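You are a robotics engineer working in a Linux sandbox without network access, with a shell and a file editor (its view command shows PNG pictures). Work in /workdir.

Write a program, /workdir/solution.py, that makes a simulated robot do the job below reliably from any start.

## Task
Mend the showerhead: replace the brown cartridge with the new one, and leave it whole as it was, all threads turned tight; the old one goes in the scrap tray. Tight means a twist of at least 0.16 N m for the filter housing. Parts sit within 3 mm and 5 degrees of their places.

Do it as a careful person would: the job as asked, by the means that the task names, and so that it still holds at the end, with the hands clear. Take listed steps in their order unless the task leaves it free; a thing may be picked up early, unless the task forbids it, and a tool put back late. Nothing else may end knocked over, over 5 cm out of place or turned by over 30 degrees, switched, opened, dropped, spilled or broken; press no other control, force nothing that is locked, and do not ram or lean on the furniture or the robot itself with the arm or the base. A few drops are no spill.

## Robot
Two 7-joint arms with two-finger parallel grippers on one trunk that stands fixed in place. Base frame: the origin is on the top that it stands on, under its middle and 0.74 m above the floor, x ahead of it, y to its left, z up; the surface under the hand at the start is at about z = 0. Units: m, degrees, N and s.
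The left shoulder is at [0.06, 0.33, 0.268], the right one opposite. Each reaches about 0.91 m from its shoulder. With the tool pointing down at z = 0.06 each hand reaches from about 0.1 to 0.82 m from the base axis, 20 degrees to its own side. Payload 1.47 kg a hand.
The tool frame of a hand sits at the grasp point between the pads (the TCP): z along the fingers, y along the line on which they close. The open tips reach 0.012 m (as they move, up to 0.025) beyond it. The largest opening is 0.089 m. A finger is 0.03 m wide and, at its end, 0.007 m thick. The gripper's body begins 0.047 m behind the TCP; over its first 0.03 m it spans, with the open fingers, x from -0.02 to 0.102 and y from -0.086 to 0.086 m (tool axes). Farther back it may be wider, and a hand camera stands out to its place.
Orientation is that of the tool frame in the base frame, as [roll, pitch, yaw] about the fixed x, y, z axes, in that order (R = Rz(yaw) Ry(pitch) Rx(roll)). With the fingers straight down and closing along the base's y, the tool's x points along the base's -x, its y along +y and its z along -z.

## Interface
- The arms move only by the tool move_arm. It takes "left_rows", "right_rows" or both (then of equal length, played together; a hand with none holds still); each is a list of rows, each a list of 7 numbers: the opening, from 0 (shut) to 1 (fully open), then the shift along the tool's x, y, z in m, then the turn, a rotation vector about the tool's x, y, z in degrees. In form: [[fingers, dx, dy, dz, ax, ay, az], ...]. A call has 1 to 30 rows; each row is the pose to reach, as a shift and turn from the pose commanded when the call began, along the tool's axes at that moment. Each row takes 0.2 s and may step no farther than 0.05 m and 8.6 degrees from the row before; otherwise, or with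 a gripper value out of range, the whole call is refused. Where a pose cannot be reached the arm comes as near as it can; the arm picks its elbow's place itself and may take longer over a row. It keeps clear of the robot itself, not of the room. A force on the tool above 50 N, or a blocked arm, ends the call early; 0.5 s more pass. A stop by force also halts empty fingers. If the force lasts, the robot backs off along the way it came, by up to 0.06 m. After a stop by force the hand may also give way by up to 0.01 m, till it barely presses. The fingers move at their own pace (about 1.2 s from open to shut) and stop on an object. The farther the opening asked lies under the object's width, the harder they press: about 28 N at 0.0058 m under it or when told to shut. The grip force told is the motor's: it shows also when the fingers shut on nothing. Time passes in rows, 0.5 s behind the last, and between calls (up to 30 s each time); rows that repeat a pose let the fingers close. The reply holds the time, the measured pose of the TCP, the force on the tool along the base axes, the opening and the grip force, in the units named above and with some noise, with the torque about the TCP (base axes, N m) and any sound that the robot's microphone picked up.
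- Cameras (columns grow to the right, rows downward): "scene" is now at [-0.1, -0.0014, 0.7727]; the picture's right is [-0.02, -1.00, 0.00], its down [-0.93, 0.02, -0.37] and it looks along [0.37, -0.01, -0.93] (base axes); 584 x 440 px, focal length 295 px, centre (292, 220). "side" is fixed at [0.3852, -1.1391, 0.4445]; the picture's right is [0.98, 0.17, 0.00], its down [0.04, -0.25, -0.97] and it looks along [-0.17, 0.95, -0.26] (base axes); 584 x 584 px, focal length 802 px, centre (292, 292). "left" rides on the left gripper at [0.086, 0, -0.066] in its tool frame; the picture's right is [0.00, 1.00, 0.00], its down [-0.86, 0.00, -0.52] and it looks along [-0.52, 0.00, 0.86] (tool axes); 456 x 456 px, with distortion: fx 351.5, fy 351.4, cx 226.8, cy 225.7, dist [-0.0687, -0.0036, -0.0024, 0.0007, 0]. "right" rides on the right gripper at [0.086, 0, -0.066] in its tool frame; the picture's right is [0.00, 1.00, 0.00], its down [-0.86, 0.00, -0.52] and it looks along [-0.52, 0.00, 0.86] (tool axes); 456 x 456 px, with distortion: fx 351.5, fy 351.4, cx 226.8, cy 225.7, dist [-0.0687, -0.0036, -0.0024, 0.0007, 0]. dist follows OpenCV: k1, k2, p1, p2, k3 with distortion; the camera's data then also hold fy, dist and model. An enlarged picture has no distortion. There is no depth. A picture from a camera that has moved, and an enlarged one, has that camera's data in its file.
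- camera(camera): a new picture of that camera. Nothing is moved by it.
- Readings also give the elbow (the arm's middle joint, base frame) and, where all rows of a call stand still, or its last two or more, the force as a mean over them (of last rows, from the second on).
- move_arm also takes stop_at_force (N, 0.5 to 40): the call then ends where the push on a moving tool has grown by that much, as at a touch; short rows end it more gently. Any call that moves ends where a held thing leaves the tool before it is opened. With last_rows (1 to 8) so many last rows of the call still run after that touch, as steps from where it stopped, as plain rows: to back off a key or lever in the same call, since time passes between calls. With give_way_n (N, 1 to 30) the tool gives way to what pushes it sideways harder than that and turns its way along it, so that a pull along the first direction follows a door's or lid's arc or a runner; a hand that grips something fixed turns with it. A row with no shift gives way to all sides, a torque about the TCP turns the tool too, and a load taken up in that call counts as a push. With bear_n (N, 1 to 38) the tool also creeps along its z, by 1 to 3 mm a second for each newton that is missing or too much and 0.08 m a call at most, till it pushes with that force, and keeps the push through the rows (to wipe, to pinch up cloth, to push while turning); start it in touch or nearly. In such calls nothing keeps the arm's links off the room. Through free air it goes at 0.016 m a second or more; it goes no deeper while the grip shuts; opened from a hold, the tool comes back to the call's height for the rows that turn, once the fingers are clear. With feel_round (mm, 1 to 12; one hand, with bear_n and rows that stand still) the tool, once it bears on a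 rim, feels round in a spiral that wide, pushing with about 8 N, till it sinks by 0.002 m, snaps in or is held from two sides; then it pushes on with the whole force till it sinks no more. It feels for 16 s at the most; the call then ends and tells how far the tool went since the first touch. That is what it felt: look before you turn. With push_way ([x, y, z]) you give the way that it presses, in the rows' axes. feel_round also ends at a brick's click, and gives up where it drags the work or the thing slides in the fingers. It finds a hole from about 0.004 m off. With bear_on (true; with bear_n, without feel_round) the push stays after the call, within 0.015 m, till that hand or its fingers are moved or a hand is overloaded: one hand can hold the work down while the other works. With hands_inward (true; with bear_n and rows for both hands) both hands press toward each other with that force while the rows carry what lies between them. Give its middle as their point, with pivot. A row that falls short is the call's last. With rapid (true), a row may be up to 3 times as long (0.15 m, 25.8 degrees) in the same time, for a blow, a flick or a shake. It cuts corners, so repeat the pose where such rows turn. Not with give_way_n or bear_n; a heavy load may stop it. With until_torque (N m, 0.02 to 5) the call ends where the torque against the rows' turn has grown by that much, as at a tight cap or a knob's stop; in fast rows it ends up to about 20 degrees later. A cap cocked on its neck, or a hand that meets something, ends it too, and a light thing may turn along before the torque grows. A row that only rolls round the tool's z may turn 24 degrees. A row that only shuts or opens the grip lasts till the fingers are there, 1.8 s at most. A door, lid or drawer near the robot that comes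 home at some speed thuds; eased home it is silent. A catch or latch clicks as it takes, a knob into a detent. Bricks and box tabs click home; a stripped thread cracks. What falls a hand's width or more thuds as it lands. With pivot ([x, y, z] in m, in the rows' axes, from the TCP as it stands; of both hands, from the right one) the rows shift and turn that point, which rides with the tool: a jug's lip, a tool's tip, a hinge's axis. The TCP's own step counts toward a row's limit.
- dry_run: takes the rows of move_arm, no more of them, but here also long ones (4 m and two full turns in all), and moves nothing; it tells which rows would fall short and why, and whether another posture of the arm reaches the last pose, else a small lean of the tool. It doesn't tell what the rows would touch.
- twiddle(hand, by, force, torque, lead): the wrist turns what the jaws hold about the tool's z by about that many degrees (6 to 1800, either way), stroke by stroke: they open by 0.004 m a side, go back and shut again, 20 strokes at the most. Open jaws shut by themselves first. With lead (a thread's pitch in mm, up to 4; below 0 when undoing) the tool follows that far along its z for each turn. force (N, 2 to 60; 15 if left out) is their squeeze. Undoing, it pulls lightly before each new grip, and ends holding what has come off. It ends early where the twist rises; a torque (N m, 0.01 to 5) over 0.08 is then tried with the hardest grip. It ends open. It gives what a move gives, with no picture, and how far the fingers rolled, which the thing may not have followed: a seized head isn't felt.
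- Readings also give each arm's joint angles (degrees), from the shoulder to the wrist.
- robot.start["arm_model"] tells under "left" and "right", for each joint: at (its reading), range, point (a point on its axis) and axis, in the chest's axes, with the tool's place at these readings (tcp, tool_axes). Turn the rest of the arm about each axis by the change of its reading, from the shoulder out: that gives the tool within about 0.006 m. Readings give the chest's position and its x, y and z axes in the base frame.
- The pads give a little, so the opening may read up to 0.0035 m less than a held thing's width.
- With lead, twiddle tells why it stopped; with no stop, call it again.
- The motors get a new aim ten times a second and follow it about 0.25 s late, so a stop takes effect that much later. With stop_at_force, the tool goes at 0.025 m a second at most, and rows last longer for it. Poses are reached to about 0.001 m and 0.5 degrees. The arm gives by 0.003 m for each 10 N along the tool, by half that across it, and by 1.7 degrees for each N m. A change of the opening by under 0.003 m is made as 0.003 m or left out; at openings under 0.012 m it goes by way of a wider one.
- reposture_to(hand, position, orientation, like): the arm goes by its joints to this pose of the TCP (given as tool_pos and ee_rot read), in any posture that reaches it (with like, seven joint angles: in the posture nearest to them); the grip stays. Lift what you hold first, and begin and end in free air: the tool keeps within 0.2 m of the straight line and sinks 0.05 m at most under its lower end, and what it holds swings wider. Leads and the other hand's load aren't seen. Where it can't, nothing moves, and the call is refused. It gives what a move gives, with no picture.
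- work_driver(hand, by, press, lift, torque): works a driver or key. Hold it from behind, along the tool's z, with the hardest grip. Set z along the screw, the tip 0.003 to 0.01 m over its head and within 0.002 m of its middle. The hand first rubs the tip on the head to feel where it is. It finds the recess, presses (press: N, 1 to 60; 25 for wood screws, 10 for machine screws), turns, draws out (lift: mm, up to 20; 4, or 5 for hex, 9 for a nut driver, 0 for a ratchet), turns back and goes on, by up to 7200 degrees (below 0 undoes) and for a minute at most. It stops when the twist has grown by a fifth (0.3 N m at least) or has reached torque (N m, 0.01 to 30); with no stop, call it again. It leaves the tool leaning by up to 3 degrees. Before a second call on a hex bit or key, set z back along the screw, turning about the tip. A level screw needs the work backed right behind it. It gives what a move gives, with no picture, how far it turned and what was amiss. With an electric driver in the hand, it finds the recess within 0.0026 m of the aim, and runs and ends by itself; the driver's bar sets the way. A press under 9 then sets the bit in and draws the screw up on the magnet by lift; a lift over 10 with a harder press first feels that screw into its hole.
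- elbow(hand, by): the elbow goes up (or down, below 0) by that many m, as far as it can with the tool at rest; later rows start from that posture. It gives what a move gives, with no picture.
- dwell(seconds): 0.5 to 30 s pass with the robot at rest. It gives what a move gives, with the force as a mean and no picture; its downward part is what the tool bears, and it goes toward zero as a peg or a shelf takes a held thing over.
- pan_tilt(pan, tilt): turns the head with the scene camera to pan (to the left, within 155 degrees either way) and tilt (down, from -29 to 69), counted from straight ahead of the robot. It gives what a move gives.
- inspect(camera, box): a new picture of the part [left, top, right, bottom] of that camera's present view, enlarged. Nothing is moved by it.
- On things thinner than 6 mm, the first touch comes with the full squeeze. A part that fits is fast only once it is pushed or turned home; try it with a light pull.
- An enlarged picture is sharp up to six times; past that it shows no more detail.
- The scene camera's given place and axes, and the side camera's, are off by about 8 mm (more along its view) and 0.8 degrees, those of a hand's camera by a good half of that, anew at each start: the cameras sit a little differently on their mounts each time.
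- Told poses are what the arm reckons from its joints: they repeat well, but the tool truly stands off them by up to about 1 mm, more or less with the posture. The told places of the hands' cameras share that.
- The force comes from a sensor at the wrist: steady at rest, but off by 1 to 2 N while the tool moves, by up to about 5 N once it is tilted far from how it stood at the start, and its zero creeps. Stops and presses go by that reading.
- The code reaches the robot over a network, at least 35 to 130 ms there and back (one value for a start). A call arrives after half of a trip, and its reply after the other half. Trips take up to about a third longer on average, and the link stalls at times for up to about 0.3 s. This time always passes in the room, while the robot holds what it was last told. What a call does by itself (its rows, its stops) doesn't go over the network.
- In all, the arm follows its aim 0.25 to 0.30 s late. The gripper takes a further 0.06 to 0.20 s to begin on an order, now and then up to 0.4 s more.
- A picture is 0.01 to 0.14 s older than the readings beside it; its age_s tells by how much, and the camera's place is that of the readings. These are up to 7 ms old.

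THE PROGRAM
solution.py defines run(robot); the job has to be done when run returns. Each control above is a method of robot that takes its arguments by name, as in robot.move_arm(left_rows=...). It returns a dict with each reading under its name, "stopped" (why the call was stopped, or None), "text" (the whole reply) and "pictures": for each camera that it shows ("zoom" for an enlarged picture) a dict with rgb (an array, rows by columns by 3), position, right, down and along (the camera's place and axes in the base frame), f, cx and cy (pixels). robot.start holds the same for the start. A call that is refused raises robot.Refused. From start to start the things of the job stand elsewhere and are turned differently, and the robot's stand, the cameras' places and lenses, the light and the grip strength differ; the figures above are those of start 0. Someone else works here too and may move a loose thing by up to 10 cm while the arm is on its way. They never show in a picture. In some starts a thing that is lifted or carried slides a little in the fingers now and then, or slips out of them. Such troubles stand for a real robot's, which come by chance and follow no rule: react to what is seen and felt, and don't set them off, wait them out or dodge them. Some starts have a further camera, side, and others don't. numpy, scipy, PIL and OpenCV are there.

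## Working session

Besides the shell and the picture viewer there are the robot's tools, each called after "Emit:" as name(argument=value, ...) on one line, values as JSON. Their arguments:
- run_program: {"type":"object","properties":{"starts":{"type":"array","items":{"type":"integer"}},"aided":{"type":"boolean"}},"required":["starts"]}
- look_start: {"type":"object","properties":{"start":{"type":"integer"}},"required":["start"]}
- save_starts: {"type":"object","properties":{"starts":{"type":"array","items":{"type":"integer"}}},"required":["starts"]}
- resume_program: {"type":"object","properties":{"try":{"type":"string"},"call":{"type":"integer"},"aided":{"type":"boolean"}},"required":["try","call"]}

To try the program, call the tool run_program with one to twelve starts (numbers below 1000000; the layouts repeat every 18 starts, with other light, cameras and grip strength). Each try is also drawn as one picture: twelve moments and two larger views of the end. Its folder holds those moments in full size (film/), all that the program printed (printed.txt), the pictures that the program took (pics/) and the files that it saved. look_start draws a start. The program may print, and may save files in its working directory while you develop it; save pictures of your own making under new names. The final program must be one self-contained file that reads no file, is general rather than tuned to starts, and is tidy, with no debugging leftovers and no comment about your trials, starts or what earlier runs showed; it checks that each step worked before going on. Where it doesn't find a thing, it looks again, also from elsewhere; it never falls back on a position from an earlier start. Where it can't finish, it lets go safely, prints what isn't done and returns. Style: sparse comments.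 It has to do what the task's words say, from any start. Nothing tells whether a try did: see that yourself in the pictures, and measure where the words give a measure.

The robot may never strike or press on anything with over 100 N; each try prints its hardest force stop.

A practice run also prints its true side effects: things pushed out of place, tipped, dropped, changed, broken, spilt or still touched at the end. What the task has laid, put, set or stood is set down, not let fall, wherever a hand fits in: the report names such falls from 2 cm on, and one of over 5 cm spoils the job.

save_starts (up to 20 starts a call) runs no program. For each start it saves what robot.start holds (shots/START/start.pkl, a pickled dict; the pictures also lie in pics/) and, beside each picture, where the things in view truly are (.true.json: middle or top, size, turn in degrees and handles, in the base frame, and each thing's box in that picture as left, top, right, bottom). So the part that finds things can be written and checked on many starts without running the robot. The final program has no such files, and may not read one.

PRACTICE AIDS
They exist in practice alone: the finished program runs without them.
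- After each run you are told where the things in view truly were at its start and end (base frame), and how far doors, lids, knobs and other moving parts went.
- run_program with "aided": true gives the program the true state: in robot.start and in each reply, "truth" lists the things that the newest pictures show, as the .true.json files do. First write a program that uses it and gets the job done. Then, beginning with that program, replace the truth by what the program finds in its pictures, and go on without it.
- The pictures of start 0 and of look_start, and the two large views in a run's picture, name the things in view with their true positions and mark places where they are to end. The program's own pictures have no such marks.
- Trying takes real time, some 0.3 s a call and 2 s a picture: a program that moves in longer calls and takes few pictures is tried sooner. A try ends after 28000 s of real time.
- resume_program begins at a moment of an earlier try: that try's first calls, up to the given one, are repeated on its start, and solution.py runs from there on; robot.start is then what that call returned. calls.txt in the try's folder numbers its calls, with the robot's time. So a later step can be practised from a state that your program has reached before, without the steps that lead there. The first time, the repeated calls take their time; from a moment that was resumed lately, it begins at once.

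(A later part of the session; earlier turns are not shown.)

View /workdir/tmp/m_scene_0.png

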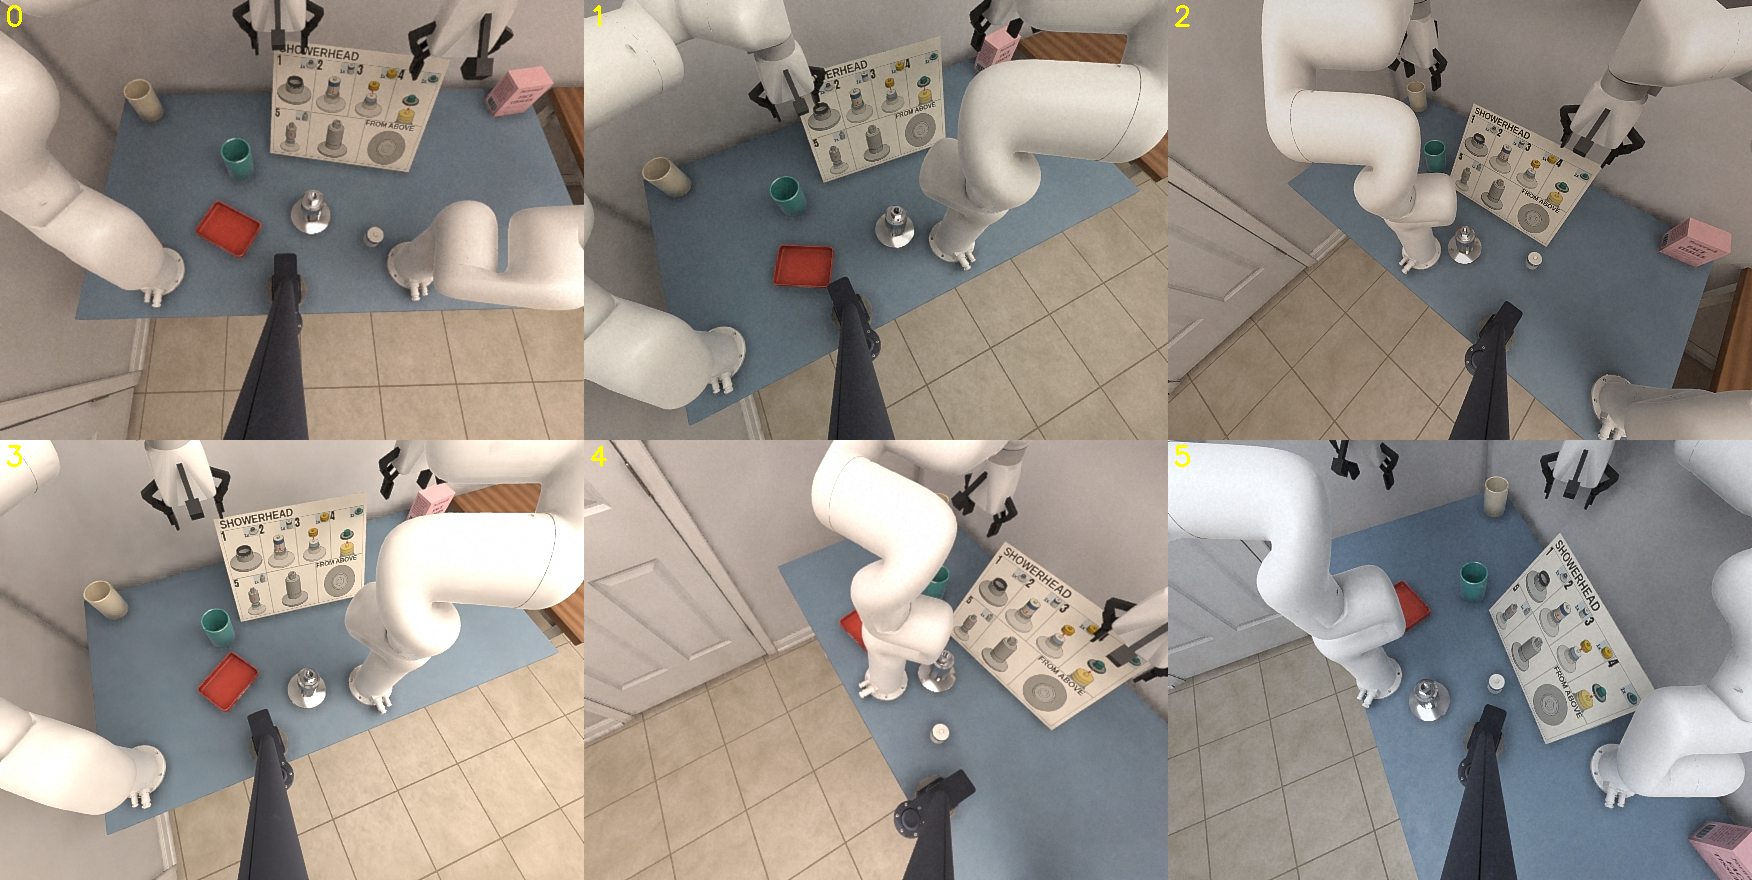

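View /workdir/tmp/m_scene_1.png

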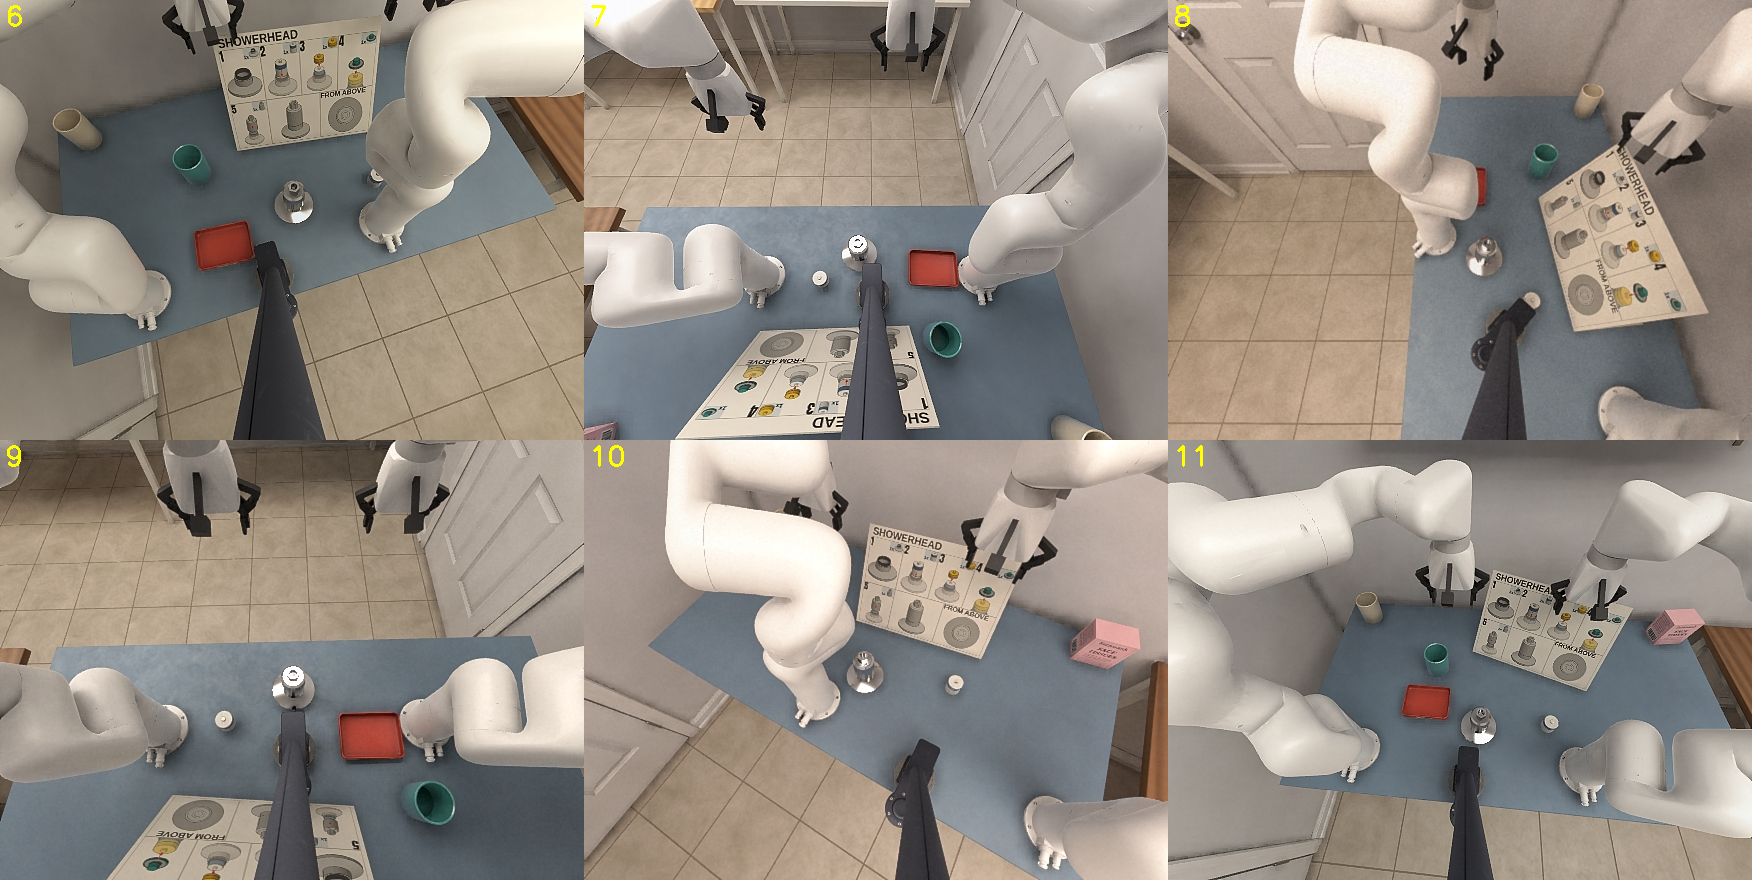

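View /workdir/tmp/m_scene_2.png

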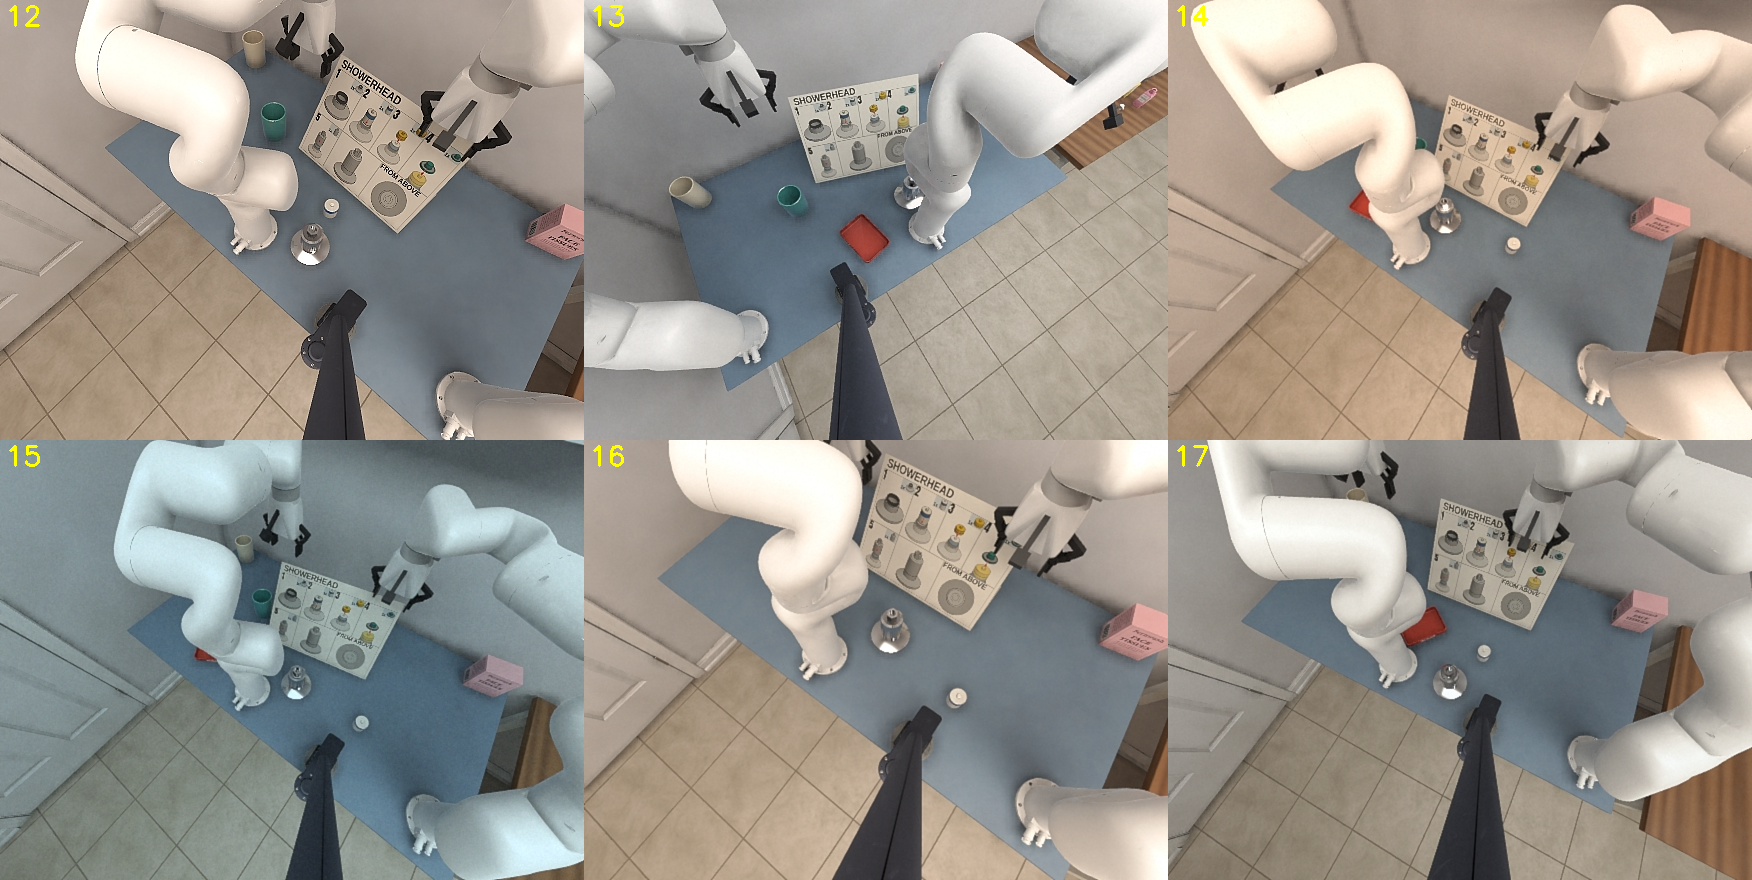

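View /workdir/tmp/m_side_0.png

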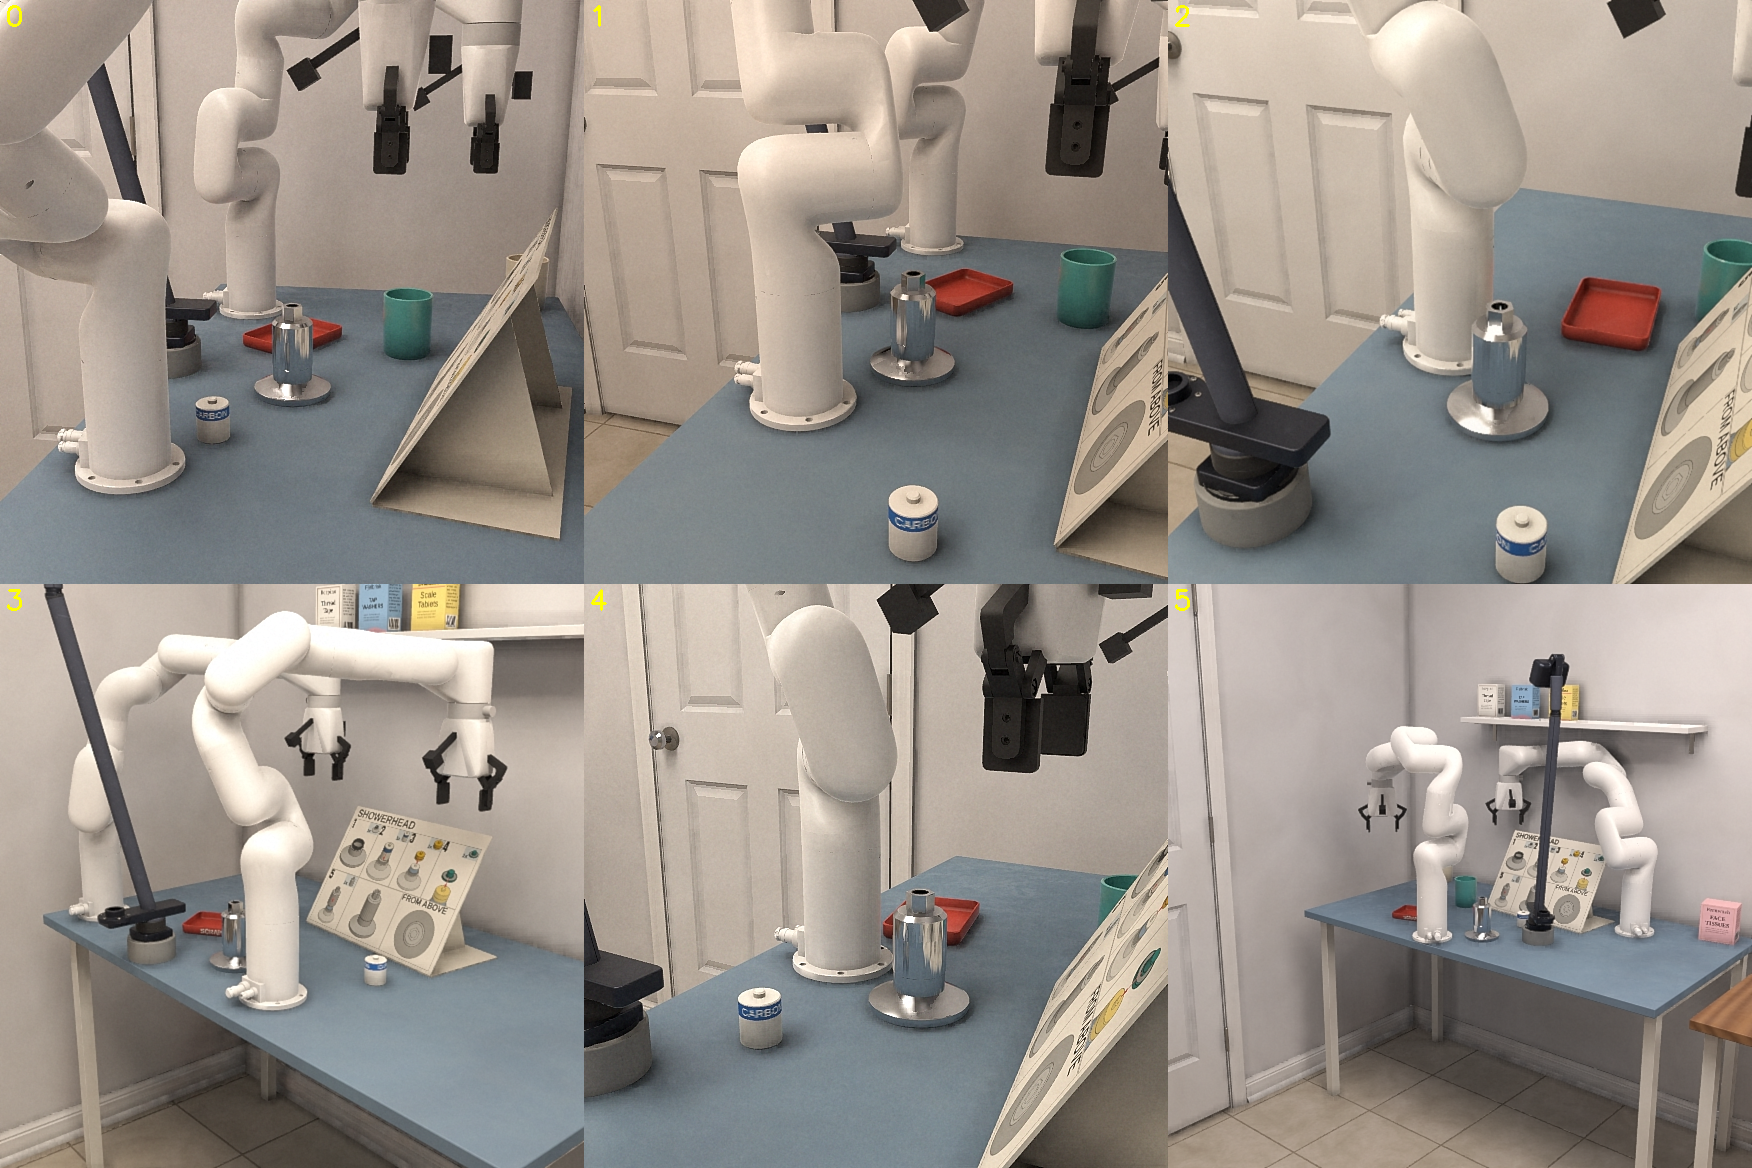

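View /workdir/tmp/m_side_1.png

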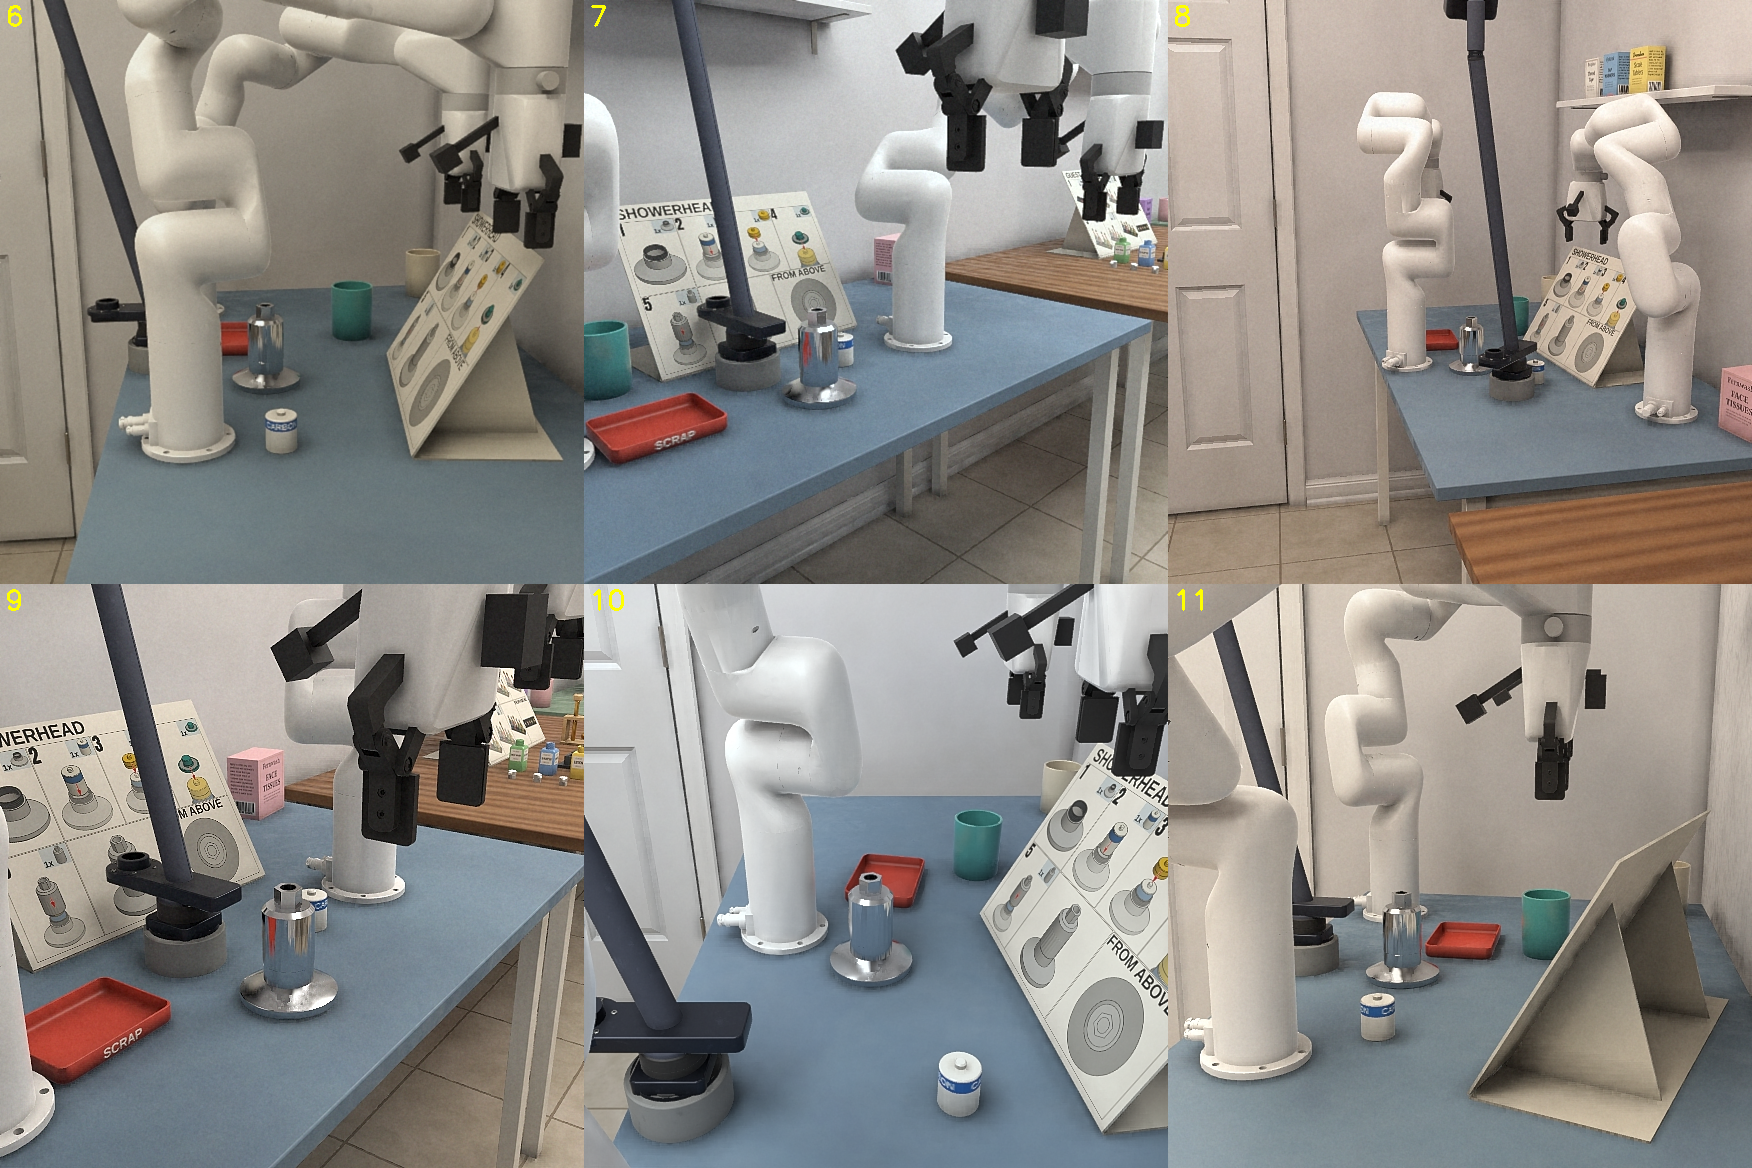

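```bash
cd /workdir; ls tmp; cat > solution.py <<'E'
import numpy as np, pickle
def run(robot):
    print(robot.start.get('truth'))
    print([m for m in dir(robot) if not m.startswith('_')])
    r=robot.inspect(camera='scene', box=[265,40,455,175]); print(r['text'])
    print({k:(v if k!='rgb' else v.shape) for k,v in r['pictures']['zoom'].items()})
    r=robot.inspect(camera='side', box=[240,295,340,415])
    r=robot.inspect(camera='side', box=[170,375,260,465])
    r=robot.inspect(camera='right', box=[110,180,400,400])
    r=robot.inspect(camera='left', box=[0,0,280,320])
    r=robot.inspect(camera='side', box=[140,240,260,400])
    r=robot.dry_run(left_rows=[[1,0,0,0.1,0,0,0],[1,0.3,0,0.1,0,0,0],[1,0.4,0.3,0.1,0,0,0]]); print(r)
    r=robot.move_arm(left_rows=[[1,0,0,-0.01,0,0,0]]); print({k:v for k,v in r.items() if k!='pictures'}); print(r['pictures'].keys())
    r=robot.camera(camera='left'); print({k:v for k,v in r.items() if k!='pictures'})
    r=robot.dwell(seconds=1); print({k:v for k,v in r.items() if k!='pictures'})
E
```

```text
m_scene_0.png
m_scene_1.png
m_scene_2.png
m_side_0.png
m_side_1.png
m_side_2.png
mont.py
```

Emit:
run_program(starts=[0], aided=true)

```text
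start 0: the program ran to its end; ended at 3 s after 10 calls; force stops 0; side effects: none; picture: runs/002_start0/film.png
truly, at the start (base frame, m): spray head middle [0.208, -0.071, 0.028], turned -42.0 degrees; new cartridge middle [0.134, -0.234, 0.027], turned -86.0 degrees; filter housing middle [0.208, -0.071, 0.088], turned -42.0 degrees; scrap tray top [0.171, 0.155, 0.004], turned -120.0 degrees; leaflet middle [0.475, -0.182, 0.133], turned -101.0 degrees; pen pot middle [0.365, 0.13, 0.05], turned -97.0 degrees
truly, at the end (base frame, m): spray head middle [0.208, -0.071, 0.028], turned -42.0 degrees; new cartridge middle [0.134, -0.234, 0.027], turned -86.0 degrees; filter housing middle [0.208, -0.071, 0.088], turned -42.0 degrees; scrap tray top [0.171, 0.155, 0.004], turned -120.0 degrees; leaflet middle [0.475, -0.182, 0.133], turned -101.0 degrees; pen pot middle [0.365, 0.13, 0.05], turned -97.0 degrees
one, 'text': 'time_s: 2.9\nleft_tool_pos: [0.4632, 0.0016, 0.3406]\nleft_ee_rot: [-179.9, 0.0, -179.9]\nleft_force: [0.5, 0.1, -0.1]\nleft_mean force: [0.53, 0.07, -0.25]\nleft_ft_torque: [-0.01, 0.08, 0.0]\nleft_finger_gap: 0.089\nleft_grip_force: 0.0\nleft_joint angles: [27.9, 8.6, 12.5, 88.3, -1.8, 83.3, -139.4]\nleft_elbow: [0.138, 0.2761, 0.55]\nright_tool_pos: [0.3514, -0.3009, 0.3629]\nright_ee_rot: [180.0, 0.0, 180.0]\nright_force: [-0.1, 0.0, 0.3]\nright_mean force: [0.0, -0.04, -0.04]\nright_ft_torque: [0.0, -0.01, 0.0]\nright_finger_gap: 0.089\nright_grip_force: 0.2\nright_joint angles: [74.0, -53.7, -37.7, 123.7, -30.2, 101.6, -137.3]\nright_elbow: [0.033, -0.5419, 0.4749]\nchest position: [0.0001, 0.0001, 0.268]\nchest axes: [[1.0, 0.0, 0.0], [0.0, 1.0, 0.0], [0.0, 0.0, 1.0]]\nhead pan, tilt: [-1.4, 68.5]', 'time_s':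 2.9, 'left_tool_pos': [0.4632, 0.0016, 0.3406], 'left_ee_rot': [-179.9, 0.0, -179.9], 'left_force': [0.5, 0.1, -0.1], 'left_mean force': [0.53, 0.07, -0.25], 'left_ft_torque': [-0.01, 0.08, 0.0], 'left_finger_gap': 0.089, 'left_grip_force': 0.0, 'left_joint angles': [27.9, 8.6, 12.5, 88.3, -1.8, 83.3, -139.4], 'left_elbow': [0.138, 0.2761, 0.55], 'right_tool_pos': [0.3514, -0.3009, 0.3629], 'right_ee_rot': [180.0, 0.0, 180.0], 'right_force': [-0.1, 0.0, 0.3], 'right_mean force': [0.0, -0.04, -0.04], 'right_ft_torque': [0.0, -0.01, 0.0], 'right_finger_gap': 0.089, 'right_grip_force': 0.2, 'right_joint angles': [74.0, -53.7, -37.7, 123.7, -30.2, 101.6, -137.3], 'right_elbow': [0.033, -0.5419, 0.4749], 'chest position': [0.0001, 0.0001, 0.268], 'chest axes': [[1.0, 0.0, 0.0], [0.0, 1.0, 0.0], [0.0, 0.0, 1.0]], 'head pan, tilt': [-1.4, 68.5], 'truth': [{'name': 'spray head', 'centre': [0.208, -0.071, 0.028], 'size': [0.11, 0.11, 0.056], 'yaw': -42.0, 'tilt': 0, 'foot_top_z': [0.0, 0.056]}, {'name': 'new cartridge', 'centre': [0.134, -0.234, 0.027], 'size': [0.042, 0.042, 0.054], 'yaw': -86.0, 'tilt': 0, 'foot_top_z': [0.0, 0.054]}, {'name': 'filter housing', 'centre': [0.208, -0.071, 0.088], 'size': [0.058, 0.057, 0.087], 'yaw': -42.0, 'tilt': 0, 'foot_top_z': [0.044, 0.131]}, {'name': 'scrap tray', 'top': [0.171, 0.155, 0.004], 'size': [0.136, 0.096], 'yaw': -120.0}, {'name': 'leaflet', 'centre': [0.475, -0.182, 0.133], 'size': [0.42, 0.193, 0.265], 'yaw': -101.0, 'tilt': 0, 'foot_top_z': [0.0, 0.265]}, {'name': 'pen pot', 'centre': [0.365, 0.13, 0.05], 'size': [0.08, 0.078, 0.1], 'yaw': -97.0, 'tilt': 0, 'foot_top_z': [0.0, 0.1]}]}
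```

```bash
cd /workdir; ls -R runs/002_start0; cut -c1-1500 runs/002_start0/printed.txt | head -20 | tail -n +2; cat runs/002_start0/calls.txt; cat > tmp/tile.py <<'E'
import sys, cv2, numpy as np
out=sys.argv[1]; cols=int(sys.argv[2]); sz=int(sys.argv[3]); ims=[]
for f in sys.argv[4:]:
    im=cv2.imread(f); s=sz/max(im.shape[:2]); im=cv2.resize(im,None,fx=s,fy=s,interpolation=cv2.INTER_AREA if s<1 else cv2.INTER_CUBIC)
    c=np.zeros((sz,sz,3),np.uint8); c[:im.shape[0],:im.shape[1]]=im[:sz,:sz]
    p=f.split('/'); cv2.putText(c,(p[1][:14]+' ' if len(p)>2 else '')+p[-1][:-4],(3,14),0,0.45,(0,255,255),1); ims.append(c)
while len(ims)%cols: ims.append(np.zeros_like(ims[0]))
cv2.imwrite(out,np.vstack([np.hstack(ims[i:i+cols]) for i in range(0,len(ims),cols)]))
E
python3 tmp/tile.py tmp/t.png 3 560 runs/002_start0/pics/*zoom*.png
```

```text
runs/002_start0:
calls.txt
film
film.png
pics
printed.txt
solution.py

runs/002_start0/film:
00_0s.png
01_0s.png
02_0s.png
03_0s.png
04_0s.png
05_0s.png
06_3s.png
07_3s.png
08_3s.png
09_3s.png
10_3s.png
11_3s.png

runs/002_start0/pics:
000_left.json
000_left.png
000_right.json
000_right.png
000_scene.json
000_scene.png
000_side.json
000_side.png
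001_zoom.json
001_zoom.png
002_zoom.json
002_zoom.png
003_zoom.json
003_zoom.png
004_zoom.json
004_zoom.png
005_zoom.json
005_zoom.png
006_zoom.json
006_zoom.png
009_left.json
009_left.png
['Refused', 'start']
3.07 times; it has an f, cx and cy of its own
{'position': array([-0.1   , -0.0014,  0.7727]), 'right': array([-0.0241, -0.9997,  0.    ]), 'down': array([-0.9301,  0.0224, -0.3665]), 'along': array([ 0.3664, -0.0088, -0.9304]), 'f': 906.9, 'cx': 83.0, 'cy': 565.8, 'age_s': 0.024, 'rgb': (440, 584, 3)}
{'stopped': None, 'text': "left hand would fall short: row 3 (row 3: the arm would meet the robot's body; short by 0.113 m and 0.0 degrees; no clear posture reaches the last pose from here)", 'left hand would fall short': "row 3 (row 3: the arm would meet the robot's body; short by 0.113 m and 0.0 degrees; no clear posture reaches the last pose from here)", 'truth': [{'name': 'spray head', 'centre': [0.208, -0.071, 0.028], 'size': [0.11, 0.11, 0.056], 'yaw': -42.0, 'tilt': 0, 'foot_top_z': [0.0, 0.056]}, {'name': 'new cartridge', 'centre': [0.134, -0.234, 0.027], 'size': [0.042, 0.042, 0.054], 'yaw': -86.0, 'tilt': 0, 'foot_top_z': [0.0, 0.054]}, {'name': 'filter housing', 'centre': [0.208, -0.071, 0.088], 'size': [0.058, 0.057, 0.087], 'yaw': -42.0, 'tilt': 0, 'foot_top_z': [0.044, 0.131]}, {'name': 'scrap tray', 'top': [0.171, 0.155, 0.004], 'size': [0.136, 0.096], 'yaw': -120.0}, {'name': 'leaflet', 'centre': [0.475, -0.182, 0.133], 'size': [0.42, 0.193, 0.265], 'yaw': -101.0, 'tilt': 0, 'foot_top_z': [0.0, 0.265]}, {'name': 'pen pot', 'centre': [0.365, 0.13, 0.05], 'size': [0.08, 0.078, 0.1], 'yaw': -97.0, 'tilt': 0, 'foot_top_z': [0.0, 0.1]}], 'pictures': {}}
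{'stopped': None, 'text': "time_s: 1.3\nleft_tool_pos: [0.4632, 0.0016, 0.3404]\nleft_ee_rot: [-179.9, 0.0, -179.9]\nleft_force: [0.5, 0.0, -0.2]\nleft_ft_torque: [0.0, 0.07, 0.0]\nleft_finger_gap: 0.089\nleft_grip_force: 0.1\nleft_joint angles: [27.9, 8.6, 12.5, 88.3, -1.8, 83.3, -139.4]\nleft_elbow: [0.138, 0.2761, 0.55]\nright_tool_pos: [0.3514, -0.3009, 0.3629]\nright_ee_rot: [180.0, 0.0, 180.0]\nright_force: [0.1, 0.0, -0.1]\nright_ft_torque: [0.0, 0.02, 0.0]\nright_finger_gap: 0.089\nright_grip_force: 0.0\nright_joint angles: [74.0, -53.7, -37.7, 123.7, -30.2, 101.6, -137.3]\nright_elbow: [0.033, -0.5419, 0.4749]\nleft joints allow a turn about the tool's z of: [30.0, -310.0]\nchest position: [0.0001, 0.0001, 0.268]\nchest axes: [[1.0, 0.0, 0.0], [0.0, 1.0, 0.0], [0.0, 0.0, 1.0]]\nhead pan, tilt: [-1.4, 68.5]", 'time_s': 1.3, 'left_tool_pos': [0.4632, 0.0016, 0.3404], 'left_ee_rot': [-179.9, 0.0, -179.9], 'left_force': [0.5, 0.0, -0.2], 'left_ft_torque': [0.0, 0.07, 0.0], 'left_finger_gap': 0.089, 'left_grip_force': 0.1, 'left_joint angles': [27.9, 8.6, 12.5, 88.3, -1.8, 83.3, -139.4], 'left_elbow': [0.138, 0.2761, 0.55], 'right_tool_pos': [0.3514, -0.3009, 0.3629], 'right_ee_rot': [180.0, 0.0, 180.0], 'right_force': [0.1, 0.0, -0.1], 'right_ft_torque': [0.0, 0.02, 0.0], 'right_finger_gap': 0.089, 'right_grip_force': 0.0, 'right_joint angles': [74.0, -53.7, -37.7, 123.7, -30.2, 101.6, -137.3], 'right_elbow': [0.033, -0.5419, 0.4749], "left joints allow a turn about the 
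dict_keys([])
{'stopped': None, 'text': 'taken', 'taken': '', 'truth': [{'name': 'spray head', 'centre': [0.208, -0.071, 0.028], 'size': [0.11, 0.11, 0.056], 'yaw': -42.0, 'tilt': 0, 'foot_top_z': [0.0, 0.056]}, {'name': 'new cartridge', 'centre': [0.134, -0.234, 0.027], 'size': [0.042, 0.042, 0.054], 'yaw': -86.0, 'tilt': 0, 'foot_top_z': [0.0, 0.054]}, {'name': 'filter housing', 'centre': [0.208, -0.071, 0.088], 'size': [0.058, 0.057, 0.087], 'yaw': -42.0, 'tilt': 0, 'foot_top_z': [0.044, 0.131]}, {'name': 'scrap tray', 'top': [0.171, 0.155, 0.004], 'size': [0.136, 0.096], 'yaw': -120.0}, {'name': 'leaflet', 'centre': [0.475, -0.182, 0.133], 'size': [0.42, 0.193, 0.265], 'yaw': -101.0, 'tilt': 0, 'foot_top_z': [0.0, 0.265]}, {'name': 'pen pot', 'centre': [0.365, 0.13, 0.05], 'size': [0.08, 0.078, 0.1], 'yaw': -97.0, 'tilt': 0, 'foot_top_z': [0.0, 0.1]}]}
{'stopped': None, 'text': 'time_s: 2.9\nleft_tool_pos: [0.4632, 0.0016, 0.3406]\nleft_ee_rot: [-179.9, 0.0, -179.9]\nleft_force: [0.5, 0.1, -0.1]\nleft_mean force: [0.53, 0.07, -0.25]\nleft_ft_torque: [-0.01, 0.08, 0.0]\nleft_finger_gap: 0.089\nleft_grip_force: 0.0\nleft_joint angles: [27.9, 8.6, 12.5, 88.3, -1.8, 83.3, -139.4]\nleft_elbow: [0.138, 0.2761, 0.55]\nright_tool_pos: [0.3514, -0.3009, 0.3629]\nright_ee_rot: [180.0, 0.0, 180.0]\nright_force: [-0.1, 0.0, 0.3]\nright_mean force: [0.0, -0.04, -0.04]\nright_ft_torque: [0.0, -0.01, 0.0]\nright_finger_gap: 0.089\nright_grip_force: 0.2\nright_joint angles: [74.0, -53.7, -37.7, 123.7, -30.2, 101.6, -137.3]\nright_elbow: [0.033, -0.5419, 0.4749]\nchest position: [0.0001, 0.0001, 0.268]\nchest axes: [[1.0, 0.0, 0.0], [0.0, 1.0, 0.0], [0.0, 0.0, 1.0]]\nhead pan, tilt: [-1.4, 68.5]', 'time_s': 2.9, 'left_tool_pos': [0.4632, 0.0016, 0.3406], 'left_ee_rot': [-179.9, 0.0,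 -179.9], 'left_force': [0.5, 0.1, -0.1], 'left_mean force': [0.53, 0.07, -0.25], 'left_ft_torque': [-0.01, 0.08, 0.0], 'left_finger_gap': 0.089, 'left_grip_force': 0.0, 'left_joint angles': [27.9, 8.6, 12.5, 88.3, -1.8, 83.3, -139.4], 'left_elbow': [0.138, 0.2761, 0.55], 'right_tool_pos': [0.3514, -0.3009, 0.3629], 'right_ee_rot': [180.0, 0.0, 180.0], 'right_force': [-0.1, 0.0, 0.3], 'right_mean force': [0.0, -0.04, -0.04], 'right_ft_torque': [0.0, -0.01, 0.0], 'right_finger_gap': 0.089, 'right_grip_force': 0.2, 'right_joint angles': [74.0, -53.7, -37.7, 123.7, 
1 0.1 s inspect
2 0.1 s inspect
3 0.2 s inspect
4 0.3 s inspect
5 0.3 s inspect
6 0.4 s inspect
7 0.5 s dry_run
8 1.3 s move_arm
9 1.3 s camera
10 2.9 s dwell
```

View /workdir/tmp/t.png

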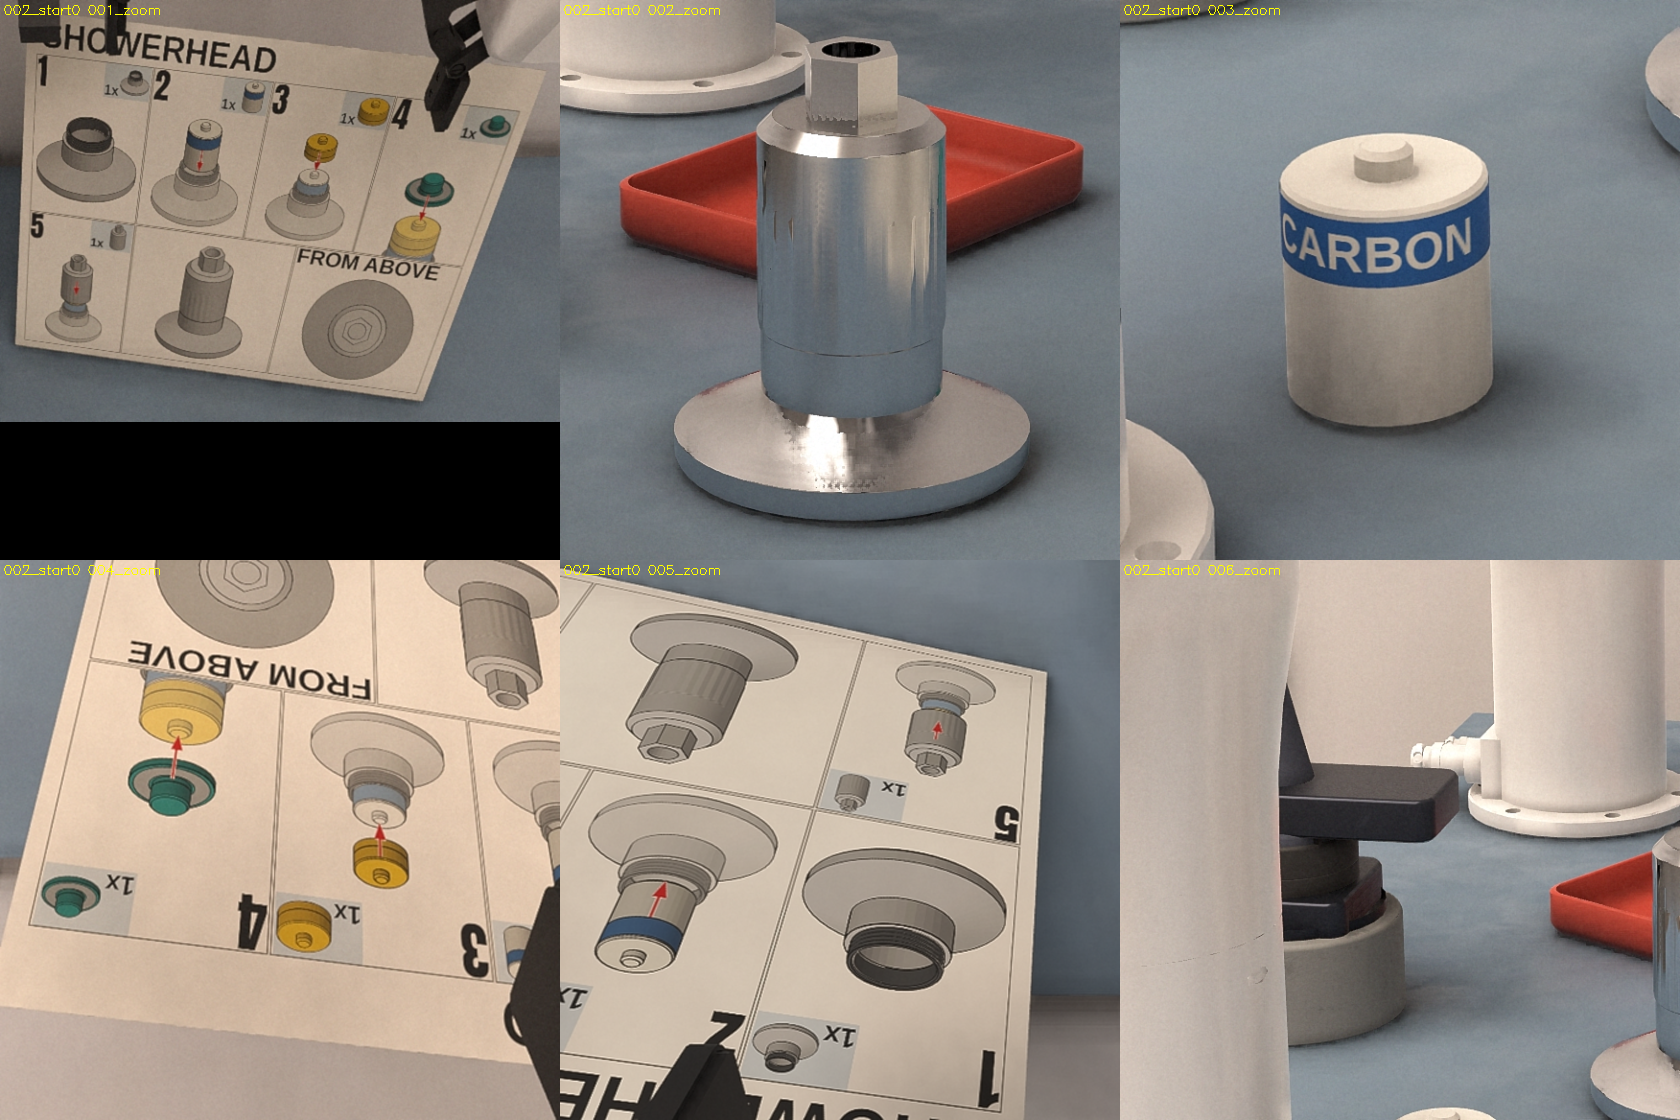

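```bash
cd /workdir; mkdir -p dev; cat > dev/elib.py <<'E'
import numpy as np, pickle, math
from scipy.spatial.transform import Rotation as Rot
np.set_printoptions(precision=4, suppress=True, linewidth=160)
def down(psi):
    c,s=math.cos(math.radians(psi)),math.sin(math.radians(psi))
    return np.array([[c,s,0],[s,-c,0],[0,0,-1.]])
class Bot:
    def __init__(s,robot):
        s.r=robot; s.st=dict(robot.start); s.open={h:min(1,s.st[h+'_finger_gap']/0.089) for h in('left','right')}; s.log=[]
    def call(s,name,**k):
        r=getattr(s.r,name)(**k); s.st.update(r); s.last=r; return r
    def pose(s,h): return np.array(s.st[h+'_tool_pos']),Rot.from_euler('xyz',s.st[h+'_ee_rot'],degrees=True).as_matrix()
    def psi(s,h):
        R=s.pose(h)[1]; return math.degrees(math.atan2(R[1,0],R[0,0]))
    def rows(s,h,p,R,step=0.03,astep=8,turn=None):
        p0,R0=s.pose(h); d=R0.T@(np.array(p)-p0); a=Rot.from_matrix(R0.T@R).as_rotvec(degrees=True)
        n=max(1,int(np.ceil(max(np.linalg.norm(d)/step,np.linalg.norm(a)/astep))))
        return [[s.open[h],*map(float,d*i/n),*map(float,a*i/n)] for i in range(1,n+1)]
    def go(s,h,p,psi=None,step=0.03,R=None,**k):
        if R is None: R=down(s.psi(h) if psi is None else psi)
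        while True:
            rows=s.rows(h,p,R,step)
            r=s.call('move_arm',**{h+'_rows':rows[:30]},**k)
            if len(rows)<=30 or r['stopped']: return r
    def rel(s,h,rows,**k): return s.call('move_arm',**{h+'_rows':[[s.open[h],*map(float,x)] for x in rows]},**k)
    def grip(s,h,gap):
        s.open[h]=float(np.clip(gap/0.089,0,1)); return s.rel(h,[[0]*6]*3)
    def truth(s,name):
        for t in s.st['truth']:
            if t['name']==name: return t
    def say(s,h,tag=''):
        t=s.st; extra=[l for l in s.last['text'].split('\n') if not l.startswith(('left_','right_','chest','head pan','time_s')) and 'joints allow' not in l]
        print(tag,'t',t['time_s'],t[h+'_tool_pos'],t[h+'_ee_rot'],'F',t[h+'_force'],'T',t[h+'_ft_torque'],'gap',t[h+'_finger_gap'],t[h+'_grip_force'],s.last['stopped'] or '',extra or '')
    def tr(s,skip=('leaflet','pen pot','scrap tray','face tissues box')):
        print('    ','; '.join(f"{t['name']} {t.get('centre')} y{t['yaw']} t{t.get('tilt')}" for t in s.st.get('truth',[]) if t['name'] not in skip))
    def zoom(s,cam,p,half):
        c=s.r.start['pictures'][cam] if cam=='side' and cam in s.r.start.get('pictures',{}) else s.call('camera',camera=cam)['pictures'][cam]
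        d=np.array(p)-c['position']; z=d@c['along']; u=c['cx']+c['f']*(d@c['right'])/z; v=c['cy']+c['f']*(d@c['down'])/z; w=half*c['f']/z
        H,W=c['rgb'].shape[:2]
        return s.call('inspect',camera=cam,box=[int(max(0,u-w)),int(max(0,v-w)),int(min(W,u+w)),int(min(H,v+w))])
E
cat > dev/e1.py <<'E'
def run(robot):
    b=Bot(robot); h='left'
    c=np.array(b.truth('spray head')['centre'][:2])
    b.go(h,[*c,0.33],240); b.say(h)
    b.go(h,[*c,0.22],240); b.say(h); b.call('camera',camera=h)
    b.go(h,[*c,0.16],240); b.say(h); b.call('camera',camera=h)
    b.grip(h,0.075)
    b.go(h,[*c,0.095],240,step=0.01,stop_at_force=5); b.say(h); b.call('camera',camera=h)
    b.grip(h,0.0); b.say(h,'grip'); b.zoom('side',[*c,0.08],0.1); b.tr()
    for i in range(3):
        b.rel(h,[[0,0,0,0,0,-2*k] for k in range(1,4)]); b.say(h,'turn'); b.tr()
    b.rel(h,[[0]*6]*5,bear_n=15); b.say(h,'bear'); b.tr()
    for i in range(8):
        b.rel(h,[[0,0,0,0,0,-2*k] for k in range(1,5)],bear_n=15); b.say(h,'turn'); b.tr()
    b.zoom('side',[*c,0.08],0.1)
    b.grip(h,0.07); b.say(h)
E
cat dev/elib.py dev/e1.py > solution.py
```

```text
(no output)
```

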